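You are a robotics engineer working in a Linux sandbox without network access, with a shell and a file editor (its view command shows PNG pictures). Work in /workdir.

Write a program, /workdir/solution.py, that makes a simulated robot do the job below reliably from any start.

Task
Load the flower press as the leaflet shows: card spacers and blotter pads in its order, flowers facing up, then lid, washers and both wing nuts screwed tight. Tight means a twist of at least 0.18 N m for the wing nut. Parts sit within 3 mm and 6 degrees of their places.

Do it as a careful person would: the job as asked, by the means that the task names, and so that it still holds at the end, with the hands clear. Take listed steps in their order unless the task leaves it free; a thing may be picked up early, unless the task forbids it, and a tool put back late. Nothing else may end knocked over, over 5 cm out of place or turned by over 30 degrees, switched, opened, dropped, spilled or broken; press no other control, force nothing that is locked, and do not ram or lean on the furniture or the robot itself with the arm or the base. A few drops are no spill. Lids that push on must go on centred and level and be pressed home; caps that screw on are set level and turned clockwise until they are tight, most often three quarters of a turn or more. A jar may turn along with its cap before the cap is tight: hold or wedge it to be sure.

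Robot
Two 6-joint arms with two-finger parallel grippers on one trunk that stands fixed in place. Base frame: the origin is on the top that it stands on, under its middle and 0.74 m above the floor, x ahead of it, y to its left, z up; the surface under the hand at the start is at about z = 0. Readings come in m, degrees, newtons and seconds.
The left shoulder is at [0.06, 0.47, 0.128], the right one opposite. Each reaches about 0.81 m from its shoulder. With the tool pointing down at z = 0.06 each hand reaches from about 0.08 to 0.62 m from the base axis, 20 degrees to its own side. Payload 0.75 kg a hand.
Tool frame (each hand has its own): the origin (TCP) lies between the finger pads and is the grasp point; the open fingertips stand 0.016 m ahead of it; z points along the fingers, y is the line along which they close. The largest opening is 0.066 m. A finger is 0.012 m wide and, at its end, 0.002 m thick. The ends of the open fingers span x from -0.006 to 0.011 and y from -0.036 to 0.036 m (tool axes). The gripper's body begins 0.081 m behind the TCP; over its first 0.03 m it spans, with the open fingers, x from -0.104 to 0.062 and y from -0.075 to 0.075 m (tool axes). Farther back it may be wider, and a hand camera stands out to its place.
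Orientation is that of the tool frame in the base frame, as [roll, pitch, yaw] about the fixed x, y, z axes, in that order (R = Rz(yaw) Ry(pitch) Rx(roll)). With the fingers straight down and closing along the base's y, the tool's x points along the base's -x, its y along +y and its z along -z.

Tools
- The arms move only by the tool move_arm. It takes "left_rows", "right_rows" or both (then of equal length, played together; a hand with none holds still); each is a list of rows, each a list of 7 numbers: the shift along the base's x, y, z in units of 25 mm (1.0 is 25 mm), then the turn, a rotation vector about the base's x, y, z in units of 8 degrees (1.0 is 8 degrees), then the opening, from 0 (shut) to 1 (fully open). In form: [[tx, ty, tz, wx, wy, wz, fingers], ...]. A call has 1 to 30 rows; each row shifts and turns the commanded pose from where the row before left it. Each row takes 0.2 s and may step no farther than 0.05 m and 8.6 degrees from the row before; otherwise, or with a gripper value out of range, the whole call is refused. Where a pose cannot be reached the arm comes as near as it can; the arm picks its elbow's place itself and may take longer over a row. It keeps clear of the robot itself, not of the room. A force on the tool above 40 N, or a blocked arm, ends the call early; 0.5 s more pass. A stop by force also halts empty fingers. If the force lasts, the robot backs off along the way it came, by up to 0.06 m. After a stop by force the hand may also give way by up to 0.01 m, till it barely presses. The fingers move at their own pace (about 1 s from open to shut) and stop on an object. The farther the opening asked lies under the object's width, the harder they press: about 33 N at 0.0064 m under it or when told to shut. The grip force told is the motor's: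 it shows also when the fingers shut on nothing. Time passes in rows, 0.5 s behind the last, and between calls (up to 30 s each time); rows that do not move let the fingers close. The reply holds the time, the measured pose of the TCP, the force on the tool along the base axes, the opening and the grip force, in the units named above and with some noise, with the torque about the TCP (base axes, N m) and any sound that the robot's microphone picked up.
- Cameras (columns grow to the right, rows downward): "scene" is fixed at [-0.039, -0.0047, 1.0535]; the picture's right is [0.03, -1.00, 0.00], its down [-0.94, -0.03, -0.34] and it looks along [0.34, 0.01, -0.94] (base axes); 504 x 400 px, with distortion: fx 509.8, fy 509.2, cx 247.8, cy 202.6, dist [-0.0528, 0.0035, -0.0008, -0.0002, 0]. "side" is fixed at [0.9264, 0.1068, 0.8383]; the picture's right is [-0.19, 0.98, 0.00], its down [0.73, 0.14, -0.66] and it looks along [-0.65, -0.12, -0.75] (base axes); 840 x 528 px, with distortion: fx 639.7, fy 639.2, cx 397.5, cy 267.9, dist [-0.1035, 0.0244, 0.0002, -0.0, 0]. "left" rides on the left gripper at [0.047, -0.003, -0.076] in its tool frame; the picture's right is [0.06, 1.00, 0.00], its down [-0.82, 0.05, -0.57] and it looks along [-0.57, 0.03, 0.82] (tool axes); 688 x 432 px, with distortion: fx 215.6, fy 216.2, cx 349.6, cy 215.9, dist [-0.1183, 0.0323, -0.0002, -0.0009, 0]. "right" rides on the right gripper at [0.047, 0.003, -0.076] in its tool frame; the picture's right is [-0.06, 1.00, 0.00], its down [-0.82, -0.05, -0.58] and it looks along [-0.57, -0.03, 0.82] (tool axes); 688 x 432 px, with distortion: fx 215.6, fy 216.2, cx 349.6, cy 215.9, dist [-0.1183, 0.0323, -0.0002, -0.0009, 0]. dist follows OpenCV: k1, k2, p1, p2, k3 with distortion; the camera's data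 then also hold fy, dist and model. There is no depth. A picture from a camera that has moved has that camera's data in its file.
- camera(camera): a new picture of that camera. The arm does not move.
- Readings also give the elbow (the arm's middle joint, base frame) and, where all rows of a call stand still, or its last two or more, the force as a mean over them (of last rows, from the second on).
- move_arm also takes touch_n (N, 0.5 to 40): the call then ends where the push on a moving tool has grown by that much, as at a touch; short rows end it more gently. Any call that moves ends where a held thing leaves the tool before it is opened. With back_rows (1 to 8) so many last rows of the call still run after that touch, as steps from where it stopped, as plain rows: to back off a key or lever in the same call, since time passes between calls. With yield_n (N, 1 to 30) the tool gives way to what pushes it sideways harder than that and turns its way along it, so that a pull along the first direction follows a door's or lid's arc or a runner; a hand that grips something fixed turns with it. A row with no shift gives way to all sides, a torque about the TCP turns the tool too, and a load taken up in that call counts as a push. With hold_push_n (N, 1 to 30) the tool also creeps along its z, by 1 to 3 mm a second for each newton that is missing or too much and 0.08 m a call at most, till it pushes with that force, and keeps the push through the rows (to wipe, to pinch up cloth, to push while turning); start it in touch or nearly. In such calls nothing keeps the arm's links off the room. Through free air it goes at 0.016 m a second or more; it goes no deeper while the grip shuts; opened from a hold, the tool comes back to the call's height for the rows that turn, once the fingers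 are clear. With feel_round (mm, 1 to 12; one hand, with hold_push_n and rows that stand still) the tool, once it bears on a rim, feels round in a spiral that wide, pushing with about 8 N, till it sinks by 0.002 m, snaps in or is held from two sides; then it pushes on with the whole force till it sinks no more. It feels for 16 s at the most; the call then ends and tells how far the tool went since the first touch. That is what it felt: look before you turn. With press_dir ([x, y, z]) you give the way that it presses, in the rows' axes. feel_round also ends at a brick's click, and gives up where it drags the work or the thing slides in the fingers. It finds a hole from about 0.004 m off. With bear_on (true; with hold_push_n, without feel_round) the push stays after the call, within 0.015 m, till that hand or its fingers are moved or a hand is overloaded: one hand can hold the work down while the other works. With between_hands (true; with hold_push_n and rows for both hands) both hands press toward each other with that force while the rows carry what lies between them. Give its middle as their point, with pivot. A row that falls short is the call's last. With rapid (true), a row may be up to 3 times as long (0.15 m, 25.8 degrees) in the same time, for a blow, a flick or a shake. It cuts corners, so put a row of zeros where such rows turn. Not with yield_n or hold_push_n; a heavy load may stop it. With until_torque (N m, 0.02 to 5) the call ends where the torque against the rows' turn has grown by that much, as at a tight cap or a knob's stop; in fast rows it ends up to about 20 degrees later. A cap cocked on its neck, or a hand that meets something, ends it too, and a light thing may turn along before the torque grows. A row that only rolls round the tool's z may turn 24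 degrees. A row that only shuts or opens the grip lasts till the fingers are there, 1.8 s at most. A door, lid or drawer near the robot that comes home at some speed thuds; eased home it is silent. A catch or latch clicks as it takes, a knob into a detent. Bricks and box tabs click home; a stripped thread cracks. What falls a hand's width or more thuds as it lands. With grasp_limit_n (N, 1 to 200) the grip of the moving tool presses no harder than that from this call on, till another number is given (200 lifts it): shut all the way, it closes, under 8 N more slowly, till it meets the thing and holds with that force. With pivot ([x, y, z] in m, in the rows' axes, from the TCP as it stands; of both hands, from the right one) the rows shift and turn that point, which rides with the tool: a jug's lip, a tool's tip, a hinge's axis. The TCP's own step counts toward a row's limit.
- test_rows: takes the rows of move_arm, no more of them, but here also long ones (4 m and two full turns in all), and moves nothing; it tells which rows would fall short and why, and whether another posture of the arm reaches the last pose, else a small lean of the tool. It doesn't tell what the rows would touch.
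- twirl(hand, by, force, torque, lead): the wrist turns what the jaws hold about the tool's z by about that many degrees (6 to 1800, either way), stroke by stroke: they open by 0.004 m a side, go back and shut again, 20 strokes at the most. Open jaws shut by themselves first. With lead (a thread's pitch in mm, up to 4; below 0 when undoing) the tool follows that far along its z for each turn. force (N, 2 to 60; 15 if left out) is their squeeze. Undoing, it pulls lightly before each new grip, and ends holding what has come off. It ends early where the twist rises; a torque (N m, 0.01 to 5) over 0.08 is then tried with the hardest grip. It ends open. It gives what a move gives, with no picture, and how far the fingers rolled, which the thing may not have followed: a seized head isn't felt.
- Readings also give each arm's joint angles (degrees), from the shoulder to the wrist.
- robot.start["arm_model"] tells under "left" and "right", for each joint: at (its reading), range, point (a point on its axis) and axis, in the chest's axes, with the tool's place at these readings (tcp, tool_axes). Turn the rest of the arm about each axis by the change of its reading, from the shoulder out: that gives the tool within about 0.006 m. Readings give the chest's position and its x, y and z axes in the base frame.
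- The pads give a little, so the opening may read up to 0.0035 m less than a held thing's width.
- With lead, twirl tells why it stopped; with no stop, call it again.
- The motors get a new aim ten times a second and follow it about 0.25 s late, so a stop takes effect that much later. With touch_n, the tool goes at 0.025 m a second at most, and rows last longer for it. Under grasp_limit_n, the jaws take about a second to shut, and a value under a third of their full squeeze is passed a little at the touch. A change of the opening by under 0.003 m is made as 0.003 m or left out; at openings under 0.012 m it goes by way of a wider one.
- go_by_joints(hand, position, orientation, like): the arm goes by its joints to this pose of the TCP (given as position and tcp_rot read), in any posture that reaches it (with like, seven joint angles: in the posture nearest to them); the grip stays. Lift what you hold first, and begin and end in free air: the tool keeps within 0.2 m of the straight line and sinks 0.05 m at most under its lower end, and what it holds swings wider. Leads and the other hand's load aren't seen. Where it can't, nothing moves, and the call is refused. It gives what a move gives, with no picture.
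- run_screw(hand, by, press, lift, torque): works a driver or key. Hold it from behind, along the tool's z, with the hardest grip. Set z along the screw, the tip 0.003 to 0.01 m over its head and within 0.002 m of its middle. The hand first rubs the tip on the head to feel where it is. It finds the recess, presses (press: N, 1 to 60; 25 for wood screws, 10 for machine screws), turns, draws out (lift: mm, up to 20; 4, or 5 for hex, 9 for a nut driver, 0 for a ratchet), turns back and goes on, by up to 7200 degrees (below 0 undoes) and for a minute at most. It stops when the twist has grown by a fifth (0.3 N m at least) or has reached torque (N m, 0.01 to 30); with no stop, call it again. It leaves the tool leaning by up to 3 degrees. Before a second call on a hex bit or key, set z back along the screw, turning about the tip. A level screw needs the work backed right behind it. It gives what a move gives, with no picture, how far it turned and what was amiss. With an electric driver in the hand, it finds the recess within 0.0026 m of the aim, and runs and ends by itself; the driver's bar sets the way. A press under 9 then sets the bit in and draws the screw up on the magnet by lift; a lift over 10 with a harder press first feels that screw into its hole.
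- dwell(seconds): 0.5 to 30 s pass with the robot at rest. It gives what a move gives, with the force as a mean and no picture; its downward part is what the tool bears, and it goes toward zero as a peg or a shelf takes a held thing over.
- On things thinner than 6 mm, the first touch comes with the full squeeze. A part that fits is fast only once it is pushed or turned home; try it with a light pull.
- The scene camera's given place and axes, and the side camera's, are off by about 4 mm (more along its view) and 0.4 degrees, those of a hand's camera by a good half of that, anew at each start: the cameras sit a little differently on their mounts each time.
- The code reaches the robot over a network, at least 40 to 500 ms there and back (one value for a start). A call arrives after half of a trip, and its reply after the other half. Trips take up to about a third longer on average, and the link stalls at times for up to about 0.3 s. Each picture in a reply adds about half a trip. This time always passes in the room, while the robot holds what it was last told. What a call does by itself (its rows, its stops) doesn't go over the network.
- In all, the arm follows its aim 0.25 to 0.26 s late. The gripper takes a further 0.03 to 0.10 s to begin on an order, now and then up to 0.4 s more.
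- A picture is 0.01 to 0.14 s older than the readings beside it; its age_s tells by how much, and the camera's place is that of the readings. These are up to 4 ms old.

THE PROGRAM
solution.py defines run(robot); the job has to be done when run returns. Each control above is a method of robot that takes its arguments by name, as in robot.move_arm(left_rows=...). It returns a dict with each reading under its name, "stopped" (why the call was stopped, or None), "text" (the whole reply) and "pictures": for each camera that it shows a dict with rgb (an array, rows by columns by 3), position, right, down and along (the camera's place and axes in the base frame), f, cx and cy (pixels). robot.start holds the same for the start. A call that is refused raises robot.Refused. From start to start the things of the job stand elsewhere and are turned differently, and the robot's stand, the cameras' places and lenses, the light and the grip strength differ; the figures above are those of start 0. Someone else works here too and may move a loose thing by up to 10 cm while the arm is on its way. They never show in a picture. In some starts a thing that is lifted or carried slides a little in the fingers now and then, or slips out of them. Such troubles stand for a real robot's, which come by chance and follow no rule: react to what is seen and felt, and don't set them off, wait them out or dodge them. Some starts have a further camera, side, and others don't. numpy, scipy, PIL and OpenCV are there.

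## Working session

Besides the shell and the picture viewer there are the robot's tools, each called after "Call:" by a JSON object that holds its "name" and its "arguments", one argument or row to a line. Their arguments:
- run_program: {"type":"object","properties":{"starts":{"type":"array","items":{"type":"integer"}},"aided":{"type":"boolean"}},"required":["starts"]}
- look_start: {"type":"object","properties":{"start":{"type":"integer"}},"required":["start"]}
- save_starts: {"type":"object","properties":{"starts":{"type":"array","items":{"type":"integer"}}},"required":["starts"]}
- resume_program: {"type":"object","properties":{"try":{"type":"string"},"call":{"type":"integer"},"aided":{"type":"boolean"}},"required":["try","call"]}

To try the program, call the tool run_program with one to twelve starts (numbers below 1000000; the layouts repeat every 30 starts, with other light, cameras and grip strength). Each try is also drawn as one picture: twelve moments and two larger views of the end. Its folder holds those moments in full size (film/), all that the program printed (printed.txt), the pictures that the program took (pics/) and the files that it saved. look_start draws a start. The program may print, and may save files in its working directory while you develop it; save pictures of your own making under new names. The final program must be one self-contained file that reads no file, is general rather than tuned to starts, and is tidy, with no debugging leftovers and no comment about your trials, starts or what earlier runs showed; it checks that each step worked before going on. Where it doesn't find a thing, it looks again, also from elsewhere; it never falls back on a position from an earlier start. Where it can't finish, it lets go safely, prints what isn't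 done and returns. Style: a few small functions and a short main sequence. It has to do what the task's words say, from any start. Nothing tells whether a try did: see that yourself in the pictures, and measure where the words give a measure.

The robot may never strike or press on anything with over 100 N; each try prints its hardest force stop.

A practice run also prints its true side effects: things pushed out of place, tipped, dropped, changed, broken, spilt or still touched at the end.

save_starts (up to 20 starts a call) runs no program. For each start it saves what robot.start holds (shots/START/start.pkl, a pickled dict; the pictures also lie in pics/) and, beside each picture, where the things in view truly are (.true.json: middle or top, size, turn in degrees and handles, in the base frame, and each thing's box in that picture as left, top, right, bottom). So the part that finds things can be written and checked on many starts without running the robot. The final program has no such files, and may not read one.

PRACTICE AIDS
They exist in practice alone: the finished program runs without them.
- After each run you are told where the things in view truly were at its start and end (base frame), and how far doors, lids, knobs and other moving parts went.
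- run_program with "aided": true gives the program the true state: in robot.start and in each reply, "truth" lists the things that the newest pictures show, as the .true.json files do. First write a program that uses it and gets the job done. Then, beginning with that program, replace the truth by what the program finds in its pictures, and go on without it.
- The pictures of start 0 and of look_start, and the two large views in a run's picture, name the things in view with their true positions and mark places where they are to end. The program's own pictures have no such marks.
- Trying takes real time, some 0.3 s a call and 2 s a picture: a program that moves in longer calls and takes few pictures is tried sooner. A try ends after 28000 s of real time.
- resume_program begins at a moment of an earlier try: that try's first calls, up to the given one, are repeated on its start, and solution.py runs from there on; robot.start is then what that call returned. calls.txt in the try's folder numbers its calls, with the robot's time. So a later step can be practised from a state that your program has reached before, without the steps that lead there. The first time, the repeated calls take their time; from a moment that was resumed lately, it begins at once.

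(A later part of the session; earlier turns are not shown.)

```bash
cd /workdir; ls; ls runs | tail -30; grep -E "SETBACK|RECHECK|SOUND|studs-base" runs/021_*/log.txt | cut -c1-220
```

```text
an
build.py
crop.py
dev
exp_fr.py
m.png
mm.py
mont.py
pics
runs
shots
solution.py
src
src_bak_ctx4
start0
sub.py
t.py
tab.py
v
012_start5
013_start2
014_start2
015_start2
016_start2
017_start2
018_start2
019_start2
020_start14
020_start17
020_start21
020_start27
020_start3
020_start4
020_start5
020_start6
020_start8
020_start9
021_start10
021_start11
021_start14
021_start17
021_start21
021_start27
021_start3
021_start4
021_start5
021_start6
021_start8
021_start9
runs/021_start10/log.txt:[46 101] studs-base [-1.01  0.78] 14 cal 1.941
runs/021_start10/log.txt:[78 153] studs-base [-1.36  0.78] 13 cal 2.122
runs/021_start10/log.txt:[104 194] studs-base [-1.29  0.16] 12 cal 2.189
runs/021_start10/log.txt:[133 240] studs-base [-1.54  0.99] 11 cal 2.234
runs/021_start10/log.txt:[164 291] studs-base [-1.59  0.08] 10 cal 2.227
runs/021_start10/log.txt:[193 337] studs-base [-1.51 -0.2 ] 9 cal 2.224
runs/021_start10/log.txt:[222 384] studs-base [-1.11  0.79] 8 cal 2.251
runs/021_start10/log.txt:[249 427] studs-base [-0.74  1.34] 7 cal 2.253
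runs/021_start10/log.txt:[276 474] studs-base [-1.04  1.2 ] 6 cal 2.25
runs/021_start10/log.txt:[305 523] studs-base [-1.16  1.22] 5 cal 2.25
runs/021_start10/log.txt:[332 571] studs-base [-0.9   1.37] 4 cal 2.226
runs/021_start10/log.txt:[356 612] studs-base [-1.62  1.25] 4 cal 2.228
runs/021_start10/log.txt:[387 671] studs-base [-1.85  1.22] 4 cal 2.216
runs/021_start10/log.txt:[397 693] studs-base [-1.88  1.26] 4 cal 2.217
runs/021_start10/log.txt:[544 1059] studs-base [-1.67  0.44] 4 cal 2.112
runs/021_start10/log.txt:[706 1441] RECHECK [(24, 0.05), (27, 0.02), (31, 0.06), (33, 0.04), (37, 0.01), (39, 0.01), (42, 0.07), (45, 0.05), (48, 0.1), (51, 0.34)]
runs/021_start11/log.txt:[46 100] studs-base [-1.07  0.67] 14 cal 1.097
runs/021_start11/log.txt:[73 144] studs-base [-0.93  0.76] 13 cal 1.079
runs/021_start11/log.txt:[100 184] studs-base [-1.04  0.45] 12 cal 1.075
runs/021_start11/log.txt:[127 226] studs-base [-1.    0.28] 11 cal 1.077
runs/021_start11/log.txt:[154 269] studs-base [-1.02 -0.08] 10 cal 1.121
runs/021_start11/log.txt:[184 314] studs-base [-1.65  0.15] 9 cal 1.288
runs/021_start11/log.txt:[211 358] studs-base [-1.51  0.04] 8 cal 1.273
runs/021_start11/log.txt:[244 406] studs-base [-1.45  0.59] 7 cal 1.252
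runs/021_start11/log.txt:[272 452] studs-base [-1.66  0.05] 6 cal 1.288
runs/021_start11/log.txt:[298 494] studs-base [-1.66  0.54] 5 cal 1.286
runs/021_start11/log.txt:[329 548] studs-base [-1.57  1.  ] 4 cal 1.248
runs/021_start11/log.txt:[353 588] studs-base [-1.9   1.33] 4 cal 1.253
runs/021_start11/log.txt:[380 637] studs-base [-1.49  1.38] 4 cal 1.289
runs/021_start11/log.txt:[386 651] studs-base [-1.49  1.36] 4 cal 1.288
runs/021_start11/log.txt:[488 915] studs-base [-0.55  1.05] 4 cal 1.253
runs/021_start11/log.txt:[507 956] SOUND thud
runs/021_start11/log.txt:[507 956] SETBACK fasten_nut (1,) stopped in row 12 (left hand): the held thing left the tool
runs/021_start11/log.txt:[543 1032] SETBACK fasten_nut (1,) the wing nut is not where it was
runs/021_start11/log.txt:[653 1292] RECHECK [(9, 0.03), (11, 0.03), (14, 0.08), (18, 0.05), (21, 0.01), (24, 0.03), (26, 0.07), (29, 0.06), (32, 0.08), (35, 0.09), (38, 0.32), (41, 0.35)]
runs/021_start14/log.txt:[43 87] studs-base [ 0.63 -0.91] 14 cal 2.977
runs/021_start14/log.txt:[77 134] studs-base [ 1.16 -0.14] 13 cal 3.344
runs/021_start14/log.txt:[104 172] studs-base [ 1.11 -0.6 ] 12 cal 3.538
runs/021_start14/log.txt:[138 218] studs-base [ 1.25 -1.14] 11 cal 3.629
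runs/021_start14/log.txt:[171 264] studs-base [ 1.13 -0.67] 10 cal 3.739
runs/021_start14/log.txt:[184 284] SETBACK stack_plate ('card',) the left hand has lost its hold
runs/021_start14/log.txt:[220 338] studs-base [ 1.   -0.28] 9 cal 3.761
runs/021_start14/log.txt:[250 376] studs-base [1.41 0.18] 8 cal 3.745
runs/021_start14/log.txt:[277 415] studs-base [ 1.12 -0.36] 7 cal 3.755
runs/021_start14/log.txt:[305 455] studs-base [ 1.19 -0.63] 6 cal 3.758
runs/021_start14/log.txt:[337 504] studs-base [1.45 0.19] 5 cal 3.791
runs/021_start14/log.txt:[367 549] studs-base [1.03 0.07] 4 cal 3.779
runs/021_start14/log.txt:[395 595] studs-base [1.04 0.05] 4 cal 3.768
runs/021_start14/log.txt:[421 639] studs-base [ 1.29 -0.16] 4 cal 3.753
runs/021_start14/log.txt:[431 659] studs-base [ 1.21 -0.14] 4 cal 3.717
runs/021_start14/log.txt:[538 925] studs-base [ 1.09 -0.8 ] 4 cal 3.72
runs/021_start14/log.txt:[701 1295] RECHECK [(8, 0.02), (12, 0.01), (15, 0.01), (18, 0.02), (21, 0.03), (24, 0.06), (27, 0.07), (30, 0.07), (33, 0.11), (35, 0.28), (38, 0.4)]
runs/021_start17/log.txt:[43 86] studs-base [-0.31 -0.06] 14 cal 1.225
runs/021_start17/log.txt:[72 128] studs-base [-0.14  0.17] 13 cal 1.425
runs/021_start17/log.txt:[119 188] studs-base [-0.63 -0.66] 12 cal 1.335
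runs/021_start17/log.txt:[149 230] studs-base [-0.3  -0.61] 11 cal 1.304
runs/021_start17/log.txt:[186 282] studs-base [-1.12  0.25] 10 cal 1.305
runs/021_start17/log.txt:[213 322] studs-base [-0.57  0.32] 9 cal 1.309
runs/021_start17/log.txt:[257 382] studs-base [-1.22 -0.12] 8 cal 1.526
runs/021_start17/log.txt:[289 426] studs-base [-1.01  0.12] 7 cal 1.526
runs/021_start17/log.txt:[316 469] studs-base [-0.94 -0.6 ] 6 cal 1.505
runs/021_start17/log.txt:[327 489] SETBACK stack_plate ('card',) stopped in row 8 (left hand): the held thing left the tool
runs/021_start17/log.txt:[380 563] studs-base [-1.01 -0.7 ] 5 cal 1.525
runs/021_start17/log.txt:[409 609] studs-base [-0.77 -0.54] 4 cal 1.639
runs/021_start17/log.txt:[434 648] studs-base [-0.47 -0.55] 4 cal 1.612
runs/021_start17/log.txt:[463 695] studs-base [-0.53 -0.45] 4 cal 1.605
runs/021_start17/log.txt:[476 720] studs-base [-0.52 -0.44] 4 cal 1.607
runs/021_start17/log.txt:[520 806] SETBACK fasten_nut (1,) stopped in row 9 (left hand): the held thing left the tool
runs/021_start17/log.txt:[683 1148] studs-base [-0.43 -0.49] 4 cal 1.588
runs/021_start17/log.txt:[813 1451] RECHECK [(17, 0.06), (20, 0.03), (23, 0.04), (26, 0.03), (30, 0.01), (32, 0.03), (35, 0.03), (38, 0.04), (41, 0.2), (44, 0.23), (47, 0.35)]
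runs/021_start21/log.txt:[46 103] studs-base [-0.85 -2.21] 14 cal 1.666
runs/021_start21/log.txt:[74 150] studs-base [-0.92 -1.65] 13 cal 1.658
runs/021_start21/log.txt:[133 239] studs-base [-0.3  -2.61] 12 cal 1.657
runs/021_start21/log.txt:[165 289] studs-base [-0.28 -2.44] 11 cal 1.661
runs/021_start21/log.txt:[192 335] studs-base [-0.51 -0.98] 10 cal 1.661
runs/021_start21/log.txt:[224 385] studs-base [-0.54 -1.37] 9 cal 1.661
runs/021_start21/log.txt:[259 442] studs-base [-0.42 -1.22] 8 cal 1.652
runs/021_start21/log.txt:[286 486] studs-base [-0.53 -0.95] 7 cal 1.653
runs/021_start21/log.txt:[314 536] studs-base [-0.45 -0.94] 6 cal 1.652
runs/021_start21/log.txt:[341 583] studs-base [-0.7  -1.33] 5 cal 1.652
runs/021_start21/log.txt:[369 633] studs-base [-0.7  -0.94] 4 cal 1.646
runs/021_start21/log.txt:[396 683] studs-base [-0.27 -1.13] 4 cal 1.648
runs/021_start21/log.txt:[425 738] studs-base [ 0.07 -1.2 ] 4 cal 1.648
runs/021_start21/log.txt:[428 746] studs-base [ 0.07 -1.2 ] 4 cal 1.648
runs/021_start21/log.txt:[431 750] SETBACK fasten_nut (-1,) there is no room to grasp a wing nut
runs/021_start21/log.txt:[448 778] SETBACK fasten_nut (-1,) there is no room to grasp a wing nut
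runs/021_start21/log.txt:[459 797] SETBACK fasten_nut (-1,) there is no room to grasp a wing nut
runs/021_start21/log.txt:[476 824] SETBACK fasten_nut (-1,) there is no room to grasp a wing nut
runs/021_start21/log.txt:[616 1161] studs-base [ 0.13 -1.11] 4 cal 1.651
runs/021_start21/log.txt:[621 1175] SETBACK fasten_nut (1,) the wing nut is not where it was
runs/021_start21/log.txt:[754 1488] RECHECK [(6, 0.05), (9, -0.01), (12, 0.06), (15, 0.05), (18, 0.06), (21, 0.05), (24, 0.0), (27, 0.03), (30, 0.11), (33, 0.2), (36, 0.38)]
runs/021_start27/log.txt:[46 110] studs-base [10.17  0.28] 14 cal 1.463
runs/021_start27/log.txt:[73 157] studs-base [10.58 -0.06] 13 cal 1.463
runs/021_start27/log.txt:[100 203] studs-base [10.97  0.48] 12 cal 1.463
runs/021_start27/log.txt:[127 251] studs-base [11.07  0.69] 11 cal 1.463
runs/021_start27/log.txt:[158 304] studs-base [10.92  0.07] 10 cal 1.462
runs/021_start27/log.txt:[184 350] studs-base [10.17 -0.09] 9 cal 1.458
runs/021_start27/log.txt:[213 402] studs-base [10.18 -0.1 ] 8 cal 1.458
runs/021_start27/log.txt:[240 449] studs-base [10.08 -0.32] 7 cal 1.458
runs/021_start27/log.txt:[270 504] studs-base [ 9.75 -0.68] 6 cal 1.454
runs/021_start27/log.txt:[296 553] studs-base [9.81 0.19] 5 cal 1.454
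runs/021_start27/log.txt:[331 614] studs-base [10.84  0.33] 4 cal 1.454
runs/021_start27/log.txt:[355 659] studs-base [9.85 0.69] 4 cal 1.454
runs/021_start27/log.txt:[380 708] studs-base [9.73 0.67] 4 cal 1.454
runs/021_start27/log.txt:[390 732] studs-base [9.71 0.69] 4 cal 1.455
runs/021_start27/log.txt:[494 1011] studs-base [ 9.76 -0.18] 4 cal 1.454
runs/021_start27/log.txt:[653 1412] RECHECK [(5, 0.01), (8, 0.03), (11, 0.04), (14, 0.02), (17, 0.03), (20, 0.03), (23, 0.08), (26, 0.04), (29, 0.18), (32, 0.3), (34, 0.35)]
runs/021_start3/log.txt:[46 93] studs-base [ 2.76 -1.05] 14 cal 1.035
runs/021_start3/log.txt:[73 133] studs-base [ 2.53 -1.54] 13 cal 1.036
runs/021_start3/log.txt:[107 178] studs-base [ 2.43 -0.45] 12 cal 1.036
runs/021_start3/log.txt:[134 217] studs-base [ 2.33 -0.27] 11 cal 1.035
runs/021_start3/log.txt:[164 260] studs-base [ 2.73 -0.92] 10 cal 1.048
runs/021_start3/log.txt:[191 298] studs-base [ 2.64 -1.31] 9 cal 1.066
runs/021_start3/log.txt:[220 340] studs-base [ 2.75 -1.33] 8 cal 1.024
runs/021_start3/log.txt:[253 383] studs-base [ 2.78 -1.1 ] 7 cal 1.024
runs/021_start3/log.txt:[309 460] studs-base [ 2.51 -0.34] 6 cal 1.023
runs/021_start3/log.txt:[335 499] studs-base [ 2.52 -0.48] 5 cal 1.022
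runs/021_start3/log.txt:[366 547] studs-base [ 2.54 -0.07] 4 cal 1.022
runs/021_start3/log.txt:[392 590] studs-base [ 2.52 -0.14] 4 cal 1.022
runs/021_start3/log.txt:[418 632] studs-base [ 3.02 -0.04] 4 cal 1.023
runs/021_start3/log.txt:[421 639] studs-base [3.35 0.14] 4 cal 1.023
runs/021_start3/log.txt:[524 894] studs-base [ 3.28 -0.97] 4 cal 1.156
runs/021_start3/log.txt:[655 1200] RECHECK [(21, 0.03), (24, 0.05), (27, 0.05), (30, 0.04), (33, 0.04), (36, 0.07), (39, 0.01), (42, 0.04), (46, 0.08), (48, 0.14), (51, 0.38)]
runs/021_start4/log.txt:[46 95] studs-base [8.4  3.16] 14 cal 1.745
runs/021_start4/log.txt:[79 144] studs-base [8.72 2.33] 13 cal 1.735
runs/021_start4/log.txt:[110 188] studs-base [8.45 2.87] 12 cal 1.743
runs/021_start4/log.txt:[140 231] studs-base [8.47 2.91] 11 cal 1.742
runs/021_start4/log.txt:[168 274] studs-base [8.07 3.68] 10 cal 1.743
runs/021_start4/log.txt:[196 315] studs-base [8.02 4.08] 9 cal 1.742
runs/021_start4/log.txt:[223 356] studs-base [8.29 3.73] 8 cal 1.749
runs/021_start4/log.txt:[256 404] studs-base [7.84 2.35] 7 cal 1.748
runs/021_start4/log.txt:[299 467] studs-base [7.76 3.57] 6 cal 1.748
runs/021_start4/log.txt:[330 514] studs-base [7.65 3.63] 5 cal 1.748
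runs/021_start4/log.txt:[357 560] studs-base [8.17 3.81] 4 cal 1.749
runs/021_start4/log.txt:[382 599] studs-base [7.79 3.36] 4 cal 1.747
runs/021_start4/log.txt:[409 648] studs-base [8.33 3.55] 4 cal 1.747
runs/021_start4/log.txt:[412 654] studs-base [8.31 3.63] 4 cal 1.747
runs/021_start4/log.txt:[441 716] SETBACK fasten_nut (1,) the wing nut is not where it was
runs/021_start4/log.txt:[451 728] SOUND thud
runs/021_start4/log.txt:[453 729] SETBACK fasten_nut (1,) the wing nut is not where it was
runs/021_start4/log.txt:[566 978] studs-base [7.86 4.58] 4 cal 1.747
runs/021_start4/log.txt:[696 1295] RECHECK [(5, 0.03), (9, 0.06), (12, 0.02), (14, 0.05), (18, 0.0), (21, 0.03), (23, 0.06), (26, 0.08), (29, 0.05), (32, 0.23), (35, 0.37)]
runs/021_start5/log.txt:[46 96] studs-base [1.13 0.03] 14 cal 2.572
runs/021_start5/log.txt:[79 145] SETBACK stack_plate ('card',) the card spacer is not where it should be
runs/021_start5/log.txt:[90 161] studs-base [ 0.6  -0.37] 13 cal 2.527
runs/021_start5/log.txt:[122 208] studs-base [0.61 0.17] 12 cal 2.536
runs/021_start5/log.txt:[148 247] studs-base [ 1.51 -0.7 ] 11 cal 2.537
runs/021_start5/log.txt:[178 293] studs-base [0.4  0.56] 10 cal 2.538
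runs/021_start5/log.txt:[213 342] studs-base [0.42 0.29] 9 cal 2.539
runs/021_start5/log.txt:[247 392] studs-base [0.83 0.51] 8 cal 2.536
runs/021_start5/log.txt:[276 434] studs-base [0.93 0.66] 7 cal 2.541
runs/021_start5/log.txt:[310 486] studs-base [0.78 0.53] 6 cal 2.541
runs/021_start5/log.txt:[341 532] studs-base [ 0.57 -0.91] 5 cal 2.541
runs/021_start5/log.txt:[375 585] studs-base [ 0.95 -0.42] 4 cal 2.539
runs/021_start5/log.txt:[400 627] studs-base [ 1.73 -0.24] 4 cal 2.54
runs/021_start5/log.txt:[426 674] studs-base [ 1.07 -0.09] 4 cal 2.54
runs/021_start5/log.txt:[432 687] studs-base [ 1.12 -0.08] 4 cal 2.54
runs/021_start5/log.txt:[464 758] SETBACK fasten_nut (1,) the wing nut is not where it was
runs/021_start5/log.txt:[578 1020] studs-base [ 2.29 -0.18] 4 cal 2.54
runs/021_start5/log.txt:[731 1378] RECHECK [(24, 0.0), (27, 0.0), (30, 0.05), (33, 0.03), (36, 0.06), (39, 0.07), (42, 0.06), (45, 0.04), (48, 0.1), (50, 0.33), (53, 0.34)]
runs/021_start6/log.txt:[46 87] studs-base [-3.18 -1.09] 14 cal 1.169
runs/021_start6/log.txt:[75 126] studs-base [-3.68 -1.97] 13 cal 1.167
runs/021_start6/log.txt:[104 163] studs-base [-3.46 -1.07] 12 cal 1.162
runs/021_start6/log.txt:[133 200] studs-base [-3.42 -0.88] 11 cal 1.163
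runs/021_start6/log.txt:[164 242] studs-base [-3.28 -1.92] 10 cal 1.163
runs/021_start6/log.txt:[221 310] studs-base [-3.38 -2.23] 9 cal 1.162
runs/021_start6/log.txt:[250 350] studs-base [-3.44 -1.21] 8 cal 1.165
runs/021_start6/log.txt:[283 390] studs-base [-3.3 -0.8] 7 cal 1.16
runs/021_start6/log.txt:[312 433] studs-base [-3.38 -0.12] 6 cal 1.16
runs/021_start6/log.txt:[342 474] studs-base [-3.61 -0.24] 5 cal 1.159
runs/021_start6/log.txt:[370 516] studs-base [-3.54  0.04] 4 cal 1.163
runs/021_start6/log.txt:[394 551] studs-base [-3.21 -0.59] 4 cal 1.161
runs/021_start6/log.txt:[422 599] studs-base [-2.79 -0.29] 4 cal 1.16
runs/021_start6/log.txt:[425 605] studs-base [-2.82 -0.3 ] 4 cal 1.16
runs/021_start6/log.txt:[429 614] SETBACK fasten_nut (1,) there is no room to grasp a wing nut
runs/021_start6/log.txt:[440 628] SETBACK fasten_nut (1,) there is no room to grasp a wing nut
runs/021_start6/log.txt:[451 640] SETBACK fasten_nut (1,) there is no room to grasp a wing nut
runs/021_start6/log.txt:[462 653] SETBACK fasten_nut (1,) there is no room to grasp a wing nut
runs/021_start6/log.txt:[473 666] SETBACK fasten_nut (1,) there is no room to grasp a wing nut
runs/021_start6/log.txt:[484 679] SETBACK fasten_nut (1,) there is no room to grasp a wing nut
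runs/021_start8/log.txt:[46 90] studs-base [-4.69 -0.27] 14 cal 1.561
runs/021_start8/log.txt:[59 111] SETBACK stack_plate ('card',) the right hand has lost its hold
runs/021_start8/log.txt:[81 147] SETBACK stack_plate ('card',) the right hand has lost its hold
runs/021_start8/log.txt:[97 171] SETBACK stack_plate ('card',) the card spacer is not where it should be
runs/021_start8/log.txt:[112 188] SETBACK stack_plate ('card',) the card spacer is not where it should be
runs/021_start8/log.txt:[134 217] SETBACK stack_plate ('card',) the right hand has lost its hold
runs/021_start8/log.txt:[157 252] SETBACK stack_plate ('card',) the right hand has lost its hold
runs/021_start9/log.txt:[46 111] studs-base [2.8  0.18] 14 cal 1.346
runs/021_start9/log.txt:[74 163] studs-base [2.77 0.96] 13 cal 1.464
runs/021_start9/log.txt:[101 212] studs-base [3.3 0.4] 12 cal 1.52
runs/021_start9/log.txt:[131 265] studs-base [3.06 0.31] 11 cal 1.549
runs/021_start9/log.txt:[160 319] studs-base [3.34 0.21] 10 cal 1.514
runs/021_start9/log.txt:[195 379] studs-base [ 3.19 -0.33] 9 cal 1.571
runs/021_start9/log.txt:[224 433] studs-base [ 3.41 -0.72] 8 cal 1.623
runs/021_start9/log.txt:[252 483] studs-base [ 3.4 -1.1] 7 cal 1.654
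runs/021_start9/log.txt:[284 543] studs-base [ 3.02 -0.34] 6 cal 1.569
runs/021_start9/log.txt:[312 597] studs-base [ 2.93 -0.13] 5 cal 1.555
runs/021_start9/log.txt:[340 651] studs-base [ 2.98 -0.1 ] 4 cal 1.544
runs/021_start9/log.txt:[366 704] studs-base [ 3.32 -0.13] 4 cal 1.539
runs/021_start9/log.txt:[393 761] studs-base [ 2.83 -0.25] 4 cal 1.53
runs/021_start9/log.txt:[399 776] studs-base [ 2.88 -0.19] 4 cal 1.515
runs/021_start9/log.txt:[556 1202] studs-base [ 4.14 -0.11] 4 cal 1.655
runs/021_start9/log.txt:[687 1564] RECHECK [(2, 0.03), (5, 0.04), (8, 0.03), (11, 0.02), (14, 0.03), (17, 0.05), (20, 0.04), (23, 0.04), (25, 0.24), (28, 0.39)]
```

```bash
cd /workdir; wc -l src/*.py; cat src/a_base.py src/b_arm.py
```

```text
  153 src/a_base.py
  241 src/b_arm.py
  322 src/c_see.py
  222 src/d_world.py
  218 src/e_plates.py
   56 src/e_room.py
  137 src/f_nutsee.py
   86 src/g_washers.py
  213 src/h_nuts.py
  120 src/i_screw.py
   65 src/z_main.py
 1833 total
"""Load the flower press: spacers and pads in the leaflet's order, lid, washers, wing nuts.

The hand cameras find the parts and, in the same filter, calibrate the arms. Every part is
measured again in the fingers before it is set on the studs.
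"""
from contextlib import suppress
from itertools import product

import cv2
import numpy as np
from scipy.linalg import block_diag
from scipy.ndimage import binary_fill_holes
from scipy.optimize import least_squares
from scipy.spatial.transform import Rotation

# Sizes of the kit (m).
BOARD_SIZE, BOARD_TOP, BOARD_AHEAD, RAILS_AT = (0.31, 0.84), 0.012, 0.05, (0.246, 0.334)
PLATE_SIZE, HOLE_AT, HOLE_RADIUS = (0.048, 0.17), 0.07, 0.004
RACK_TOP, BASE_TOP, STUD_TOP = 0.020, 0.026, 0.085
WASHER_RADIUS, WASHER_BORE = 0.011, 0.0033
HUB = [(0.0074, 0.0), (0.0056, 0.0087)]
WING = np.array([(5.6, 1.4), (12, 4), (16.7, 10.4), (16.8, 15.3), (14, 18.2), (11.3, 18), (8.8, 15.5),
                 (4.5, 7.6)]) / 1000
WING_HALF, NUT_SPAN = 0.0012, 0.0335
NUT_MIDDLE, NUT_GRIP = np.array([0, 0, 0.009]), np.array([0, 0, 0.0128])
NUT_RESTS = [(115, 0), (98, 15), (98, -15), (80, 35), (80, -35), (0, 0)]
STOCK = {"base": 1, "lid": 1, "pink": 1, "blue": 1, "yellow": 1, "green": 1, "washer": 2, "card": 5}
NAMES = {"base": "press base", "lid": "lid", "card": "card spacer", "washer": "washer",
         **{colour: colour + " blotter pad" for colour in ("pink", "blue", "yellow", "green")}}
THICKNESS = {"card": 0.004, "washer": 0.004, "lid": 0.010, "base": 0.014, "pad": 0.0038}

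# Colours relative to the board's, as log(red/green) and log(blue/green): in plain light, and paled by
# glare; then the brightness, as log(green).
PALETTE = {
    "card": ((0.46, -0.52), (0.40, -0.46), 0.0), "pink": ((0.50, 0.14), (0.29, 0.06), 0.35),
    "blue": ((-0.27, 0.21), (-0.22, 0.02), 0.5), "yellow": ((0.16, -0.88), (0.03, -0.54), 0.72),
    "green": ((-0.23, -0.40), (-0.18, -0.32), 0.57), "wood": ((0.24, -0.44), (0.10, -0.34), 0.54),
    "table": ((0.12, -0.22), (0.06, -0.17), 0.49), "white": ((0.09, -0.10), (0.0, -0.03), 0.75),
    "board": ((0.0, 0.0), (0.01, -0.01), 0.0),
}

# The gripper (m) and the joints (rad).
FULL_OPENING, FINGERTIP, PAD_MIDDLE = 0.066, 0.016, 0.003
FRICTION = np.radians([0.20, 0.65, 0.30, 0.10, 0.10, 0.20])
SAG = np.radians([0.0, -0.11, -0.095, 0.0, 0.0, 0.0])
JOINT_ROOM = np.radians([(-62, 75.5), (-100, 67), (20, 158), (-172, 172), (15, 123), (-170, 170)])
TRAVEL, EMPTY, WIDE, NARROW = 0.125, 0.004, 0.046, 0.019
WRIST_END, WING_PLAY, WRIST_FRICTION, PITCH, TIGHT, TRIES = 160, 41, 0.05, 0.001, 0.18, 6
X, Y, Z = np.eye(3)

ORDER = ["card", "pink", "card", "blue", "card", "yellow", "card", "green", "card", "lid"]
# Where a hand looks from: ahead of the press, beside it on its own side, height, yaw, tilt.
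LOOKOUTS = [(0.06, 0.15, 0.21, 90, 35), (0.02, 0.15, 0.19, 120, 35), (0.11, 0.15, 0.19, 90, 33),
            (0.12, 0.27, 0.15, 90, 20), (0.02, 0.29, 0.20, 0, 15), (0.02, 0.15, 0.20, -60, 15),
            (-0.05, 0.05, 0.16, 20, 5)]
MORE_LOOKOUTS = [(0.02, 0.12, 0.22, 60, 20), (0.06, 0.06, 0.17, 90, 22), (0.14, 0.29, 0.13, 90, 25),
                 (0.05, 0.42, 0.20, 90, 33), (-0.12, 0.20, 0.17, 90, 10), (-0.07, 0.12, 0.15, -20, 5),
                 (0.03, 0.36, 0.16, -60, 15)]
NUT_LOOKOUTS = [(-0.04, 0.07, 0.16, 20, 5), (-0.02, 0.24, 0.17, -20, 12), (0.06, 0.10, 0.17, 90, 15),
                (0.08, 0.30, 0.15, 90, 15), (-0.12, 0.20, 0.17, 90, 10)]


class Failed(Exception):
    """A step that could not be done."""


# ---------------------------------------------------------------- poses

def pose(position=(0, 0, 0), rotation=np.eye(3)):
    T = np.eye(4)
    T[:3, :3], T[:3, 3] = rotation, position
    return T


def inverse(T):
    return pose(-T[:3, :3].T @ T[:3, 3], T[:3, :3].T)


def carry(T, points):
    return np.asarray(points) @ T[:3, :3].T + T[:3, 3]


def twist(x):
    """The pose for a shift and a rotation vector."""
    return pose(x[:3], cv2.Rodrigues(np.array(x[3:], float))[0])


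def untwist(T):
    return np.r_[T[:3, 3], Rotation.from_matrix(T[:3, :3]).as_rotvec()]


def gap(goal, T):
    """Shift and rotation vector that lead from T to goal, in the base's axes."""
    return np.r_[goal[:3, 3] - T[:3, 3], Rotation.from_matrix(goal[:3, :3] @ T[:3, :3].T).as_rotvec()]


def adjoint(T):
    """Turns a small twist in the frame T into one in the frame that T is given in."""
    R, p = T[:3, :3], T[:3, 3]
    return np.block([[R, np.cross(p, R.T).T], [np.zeros((3, 3)), R]])


def turn(axis, degrees):
    return twist(np.r_[0, 0, 0, np.radians(degrees) * np.asarray(axis, float)])


def shifted(T, shift):
    return pose(shift) @ T


def at_height(T, height):
    return shifted(T, (height - T[2, 3]) * Z)


def downward(position, yaw=0.0, tilt=0.0):
    """A tool pose pointing down; a positive tilt brings the camera over the fingertips."""
    return pose(position) @ turn(Z, yaw) @ turn(Y, 180 + tilt)


def facing(T, yaw):
    """The tool's pose, swung about the vertical till it has this yaw."""
    return pose(T[:3, 3]) @ turn(Z, yaw + 90 - heading(T[:3, 1])) @ pose(rotation=T[:3, :3])


def heading(vector):
    return np.degrees(np.arctan2(vector[1], vector[0]))


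def slant(T):
    """The angle between a frame's z axis and the vertical."""
    return np.degrees(np.arccos(np.clip(T[2, 2], -1, 1)))


def wrap(degrees, period=360):
    return (degrees + period / 2) % period - period / 2


def unit(v):
    return v / (np.linalg.norm(v, axis=-1, keepdims=True) + 1e-12)


def pad(depth):
    """The frame between the pads, that far behind the fingertips."""
    return pose([PAD_MIDDLE, 0, FINGERTIP - depth])


def thickness(kind):
    return THICKNESS.get(kind, THICKNESS["pad"])


def stored_height(kind):
    """The height of a part's top face where the kit holds it ready."""
    return BASE_TOP if kind == "base" else RACK_TOP + thickness(kind)

# ---------------------------------------------------------------- arms

class Arm:
    """One arm: its kinematics, their calibration, and moves that allow for joint friction."""

    MOVING = [0, 1, 3, 4, 5, 6]
    # Joint zeros, flex under gravity, camera mount, foot of the arm, link lengths.
    SIGMA = np.r_[[0.045] * 6, [0.001] * 2, [0.003] * 3, [0.004] * 3, [0.0015] * 3, [0.004] * 3,
                  [0.0006] * 2]

    def __init__(self, robot, name):
        start = robot.start
        model = start["arm_model"][name]
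        chest = pose(start["chest position"], np.array(start["chest axes"]).T)
        self.robot, self.name, self.side = robot, name, 1 if name == "left" else -1
        self.zero = np.radians(model["at"])[self.MOVING]
        self.points = carry(chest, np.array(model["point"])[self.MOVING])
        self.axes = unit(np.array(model["axis"])[self.MOVING]) @ chest[:3, :3].T
        self.home = chest @ pose(model["tcp"], Rotation.from_matrix(np.array(model["tool_axes"]).T).as_matrix())
        self.nominal_mount = inverse(self.home) @ camera_pose(start["pictures"][name])
        self.calibration = np.zeros(len(self.SIGMA))
        self.bias, self.lead = np.zeros(6), np.zeros(6)
        self.opening, self.held, self.white = FULL_OPENING, None, None
        self.note(start)
        self.command = self.chain(self.q)[0]

    def chain(self, q, stretch=(0, 0)):
        """The tool's pose, its Jacobian and the joints' places at these angles."""
        T, axes, points = np.eye(4), [], []
        for j, (axis, point, angle) in enumerate(zip(self.axes, self.points, q - self.zero)):
            if j in (2, 4):
                T = T @ pose(unit(point - self.points[j // 2]) * stretch[j // 4])
            axes.append(T[:3, :3] @ axis)
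            points.append(T[:3, :3] @ point + T[:3, 3])
            R = cv2.Rodrigues(axis * angle)[0]
            T = T @ pose(point - R @ point, R)
        T, axes, points = T @ self.home, np.array(axes), np.array(points)
        return T, np.vstack([np.cross(axes, T[:3, 3] - points).T, axes.T]), points

    def load(self, q):
        """The torque of gravity on shoulder and elbow, for 1 kg each at elbow, wrist and hand."""
        T, J, points = self.chain(q)
        masses = np.array([points[2], points[4], carry(T, [0, 0, -0.11])])
        torque = [np.cross(masses - points[j], -9.8 * Z).sum(0) @ J[3:, j] for j in (1, 2)]
        return np.r_[0, torque, 0, 0, 0]

    def tool(self, q=None):
        """Where the tool truly is at these readings."""
        q, c = self.q if q is None else q, self.calibration
        flex = np.r_[0, c[6:8], 0, 0, 0] * self.load(q)
        return twist(c[14:20]) @ self.chain(q + c[:6] + flex, c[20:22])[0]

    def distance(self, point):
        return np.linalg.norm(point[:2] - self.points[0, :2])

    def wrist(self):
        """How far the hand is rolled clockwise, in degrees."""
        return np.degrees(self.q[5]) * np.sign(self.axes[5] @ self.home[:3, 2])

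    def mount(self):
        return self.nominal_mount @ twist(self.calibration[8:14])

    def camera(self, q=None):
        return self.tool(q) @ self.mount()

    def camera_slopes(self, q):
        """The twist of the camera, in the base frame, for a change of each calibration value."""
        _, J, points = self.chain(q + self.calibration[:6])
        joints = np.vstack([np.cross(points, J[3:].T).T, J[3:]])
        links = np.vstack([unit(points[[2, 4]] - points[[1, 2]]).T, np.zeros((3, 2))])
        return np.hstack([joints, (joints * self.load(q))[:, 1:3], adjoint(self.camera(q)), np.eye(6), links])

    def solve(self, goal, q=None):
        """The readings at which the tool is truly at goal, or None if it is out of reach."""
        if q is None:
            wrist = carry(goal, [0, 0, -0.2]) - self.points[0]
            q = np.radians([heading(wrist) * self.axes[0, 2], 10, 90, 0, 80, 0])
            for _ in range(12):
                T, J, _ = self.chain(q)
                error = np.r_[goal[:3, 3] - T[:3, 3], 0.3 * np.cross(T[:3, 2], goal[:3, 2])]
                J = np.vstack([J[:3], 0.3 * (J[3:] - np.outer(T[:3, 2], T[:3, 2] @ J[3:]))])
                q = q + np.clip(np.linalg.solve(J.T @ J + 1e-3 * np.eye(6), J.T @ error), -0.4, 0.4)
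            if q[4] < 0:
                q[3:5] = q[3] + np.pi, -q[4]
            T, J, _ = self.chain(q)
            q[3], q[5] = wrap(q[3], 2 * np.pi), gap(goal, T)[3:] @ J[3:, 5]
        for _ in range(25):
            error = gap(goal, self.tool(q))
            if np.abs(error).max() < 2e-5:
                return q if np.all((JOINT_ROOM[:, 0] < q) & (q < JOINT_ROOM[:, 1])) else None
            J = self.chain(q)[1]
            q = q + np.clip(np.linalg.solve(J.T @ J + 1e-6 * np.eye(6), J.T @ error), -0.3, 0.3)
        return None

    def note(self, reply):
        """Take over the readings of a reply."""
        name = self.name
        q = np.radians(reply[name + "_joint angles"])[self.MOVING]
        read = pose(reply[name + "_position"],
                    Rotation.from_euler("xyz", reply[name + "_tcp_rot"], degrees=True).as_matrix())
        T, J, _ = self.chain(q)
        weight = 1 / np.r_[[1e-4] * 3, [8e-4] * 3] ** 2
        self.q = q + np.linalg.solve(J.T @ (J * weight[:, None]) + np.eye(6) / 8e-4 ** 2,
                                     J.T @ (weight * gap(read, T)))
        self.width, self.squeeze = reply[name + "_width"], reply[name + "_gripper_force"]
        self.force, self.torque = np.array(reply[name + "_force"]), np.array(reply[name + "_torque"])

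    def rows(self, commands):
        """The rows of move_arm that lead through these commanded poses."""
        rows = []
        for last, T in zip([self.command, *commands], commands):
            step = gap(T, last)
            only_roll = np.linalg.norm(step[3:]) - abs(step[3:] @ last[:3, 2]) < 1e-9
            count = int(max(np.linalg.norm(step[:3]) / 0.048,
                            np.degrees(np.linalg.norm(step[3:])) / (23 if only_roll else 8.4))) + 1
            row = np.r_[step[:3] / 0.025, np.degrees(step[3:]) / 8] / count
            rows += [row.tolist() + [float(np.clip(self.opening / FULL_OPENING, 0, 1))]] * count
        return rows

    def send(self, commands, **options):
        """Play commanded poses; whether a nut that the fingers push round ended the move."""
        rows = self.rows(commands)
        for first in range(0, len(rows), 30):
            reply = self.robot.move_arm(**{self.name + "_rows": rows[first:first + 30]}, **options)
            self.note(reply)
            if "out of reach" in reply["text"]:
                self.resync()
                raise Failed(f"the {self.name} arm has no room to move there")
            if reply["stopped"]:
                self.command = self.chain(self.q + SAG * self.load(self.q) + self.bias)[0]
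                if "torque grew" in reply["stopped"] or ("left the tool" in reply["stopped"] and not self.held):
                    return True
                raise Failed(reply["stopped"].split(";")[0])
        self.command = commands[-1]
        return False

    def reaches(self, *goals):
        """Whether the tool can go through goals; where the elbow is folded, the robot is asked."""
        stops = [self.solve(T) for T in goals]
        if any(q is None for q in stops):
            return False
        if max(q[2] for q in stops) < np.radians(145):
            return True
        stops = [self.q] + [q + np.radians([0, 0, 1.5, 0, 0, 0]) for q in stops]
        path = [self.chain(q)[0] for a, b in zip(stops, stops[1:]) for q in np.linspace(a, b, 30 // len(goals))[1:]]
        steps = [gap(T, last) for last, T in zip([self.command, *path], path)]
        rows = [np.r_[step[:3] / 0.025, np.degrees(step[3:]) / 8, 0.7].tolist() for step in steps]
        return "short" not in self.robot.test_rows(**{self.name + "_rows": rows})["text"]

    def follow(self, path, rest=1, learn=0.0):
        """Lead the joints along path, each ahead of its aim by its friction."""
        commands, last = [], self.q
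        for i, q in enumerate(path):
            ahead = path[min(i + 1, len(path) - 1)]
            self.lead = np.clip(self.lead + (ahead - last) / np.radians(0.07), -1, 1)
            aim = q + SAG * self.load(q) + self.bias + FRICTION * self.lead
            commands.append(self.chain(aim)[0])
            last = q
        self.send(commands + commands[-1:] * rest)
        self.bias = self.bias + learn * np.clip(path[-1] - self.q, -0.03, 0.03)

    def route(self, goals, speed):
        """Joint angles, one set a row, on straight lines through goals, easing in at the last."""
        path, q, T = [], self.q, self.tool()
        for goal in goals:
            near = np.linalg.norm(gap(goal, T)[3:]) < 0.5
            end = self.solve(goal, q) if near else None
            end = self.solve(goal) if end is None else end
            if end is None:
                raise Failed(f"the {self.name} hand cannot reach {goal[:3, 3].round(3)}")
            shift = goal[:3, 3] - T[:3, 3]
            rows = max(np.linalg.norm(shift) / (0.2 * speed), np.abs(end - q).max() / np.radians(7.5))
            parts = np.linspace(0, 1, int(rows) + 2)[1:]
            if goal is goals[-1] and rows > 1:
                parts = np.sin(np.linspace(0, np.pi / 2, int(1.35 * rows) + 2)[1:])
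            for part in parts:
                between = q + part * (end - q)
                straight = self.solve(pose(T[:3, 3] + part * shift, self.tool(between)[:3, :3]), between)
                path.append(between if straight is None else straight)
            q, T = end, goal
        return path

    def go(self, *goals, speed=0.17, opening=None, learn=0.7):
        """Move the tool through goals."""
        if opening is not None:
            self.opening = opening
        self.follow(self.route(goals, speed), learn=learn)

    def settle(self, goal, frame=np.eye(4), within=(0.0007, 0.001, 1.0), tries=6):
        """Correct until frame, which rides on the tool, is at goal: sideways, in height, in degrees."""
        for attempt in range(tries + 1):
            error = gap(goal, self.tool() @ frame)
            sizes = np.linalg.norm(error[:2]), abs(error[2]), np.degrees(np.linalg.norm(error[3:]))
            if np.all(np.array(sizes) < within):
                return True
            if attempt < tries:
                self.go(goal @ inverse(frame), speed=0.04, learn=0.6)
        return False

    def peck(self, goal, rise=0.007, touching=False):
        """Come down on goal from above, the same way each time, and learn from the error."""
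        top, end = self.solve(shifted(goal, rise * Z), self.q), self.solve(goal, self.q)
        if top is None or end is None:
            raise Failed(f"the {self.name} hand cannot reach {goal[:3, 3].round(3)}")
        aside = np.radians([0.5, 0, 0, 0.7, 0, 0.7])
        path = [top + k * aside for k in (0, 0, 1, 0.5, 0.15, 0)]
        self.follow(path + [top + k * (end - top) for k in (0.25, 0.5, 0.7, 0.87, 1)], rest=0)
        error = gap(goal, self.tool()) * ([1, 1, 0, 0, 0, 0] if touching else 1)
        self.bias = self.bias + 0.65 * np.linalg.solve(self.chain(self.q)[1], error)

    def roll(self, degrees, step, opening, shift=np.zeros(3), **options):
        """Set the fingers, then turn the hand about its own axis, clockwise if positive."""
        self.opening, start = opening, shifted(self.command, shift)
        angles = np.linspace(0, degrees, int(abs(degrees) / step) + 2)
        return self.send([start @ turn(Z, angle) for angle in (*angles, degrees)], **options)

    def rest(self):
        """Wait till the arm stands still."""
        for _ in range(4):
            before = self.q
            self.note(self.robot.dwell(seconds=0.5))
            if np.abs(self.q - before).max() < np.radians(0.25):
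                return

    def grip(self, opening):
        """Open or shut the fingers where the hand stands."""
        self.opening = opening
        self.send([self.command] * 2)
        if opening == 0:
            self.rest()

    def resync(self):
        """In free air, make the commanded pose a known one."""
        T = self.chain(self.q + SAG * self.load(self.q))[0]
        angles = Rotation.from_matrix(T[:3, :3]).as_euler("xyz", degrees=True)
        like = np.insert(np.degrees(self.q), 2, 0.0)
        self.note(self.robot.go_by_joints(hand=self.name, position=T[:3, 3].tolist(),
                                          orientation=angles.tolist(), like=like.tolist()))
        self.command, self.bias = T, np.zeros(6)
```

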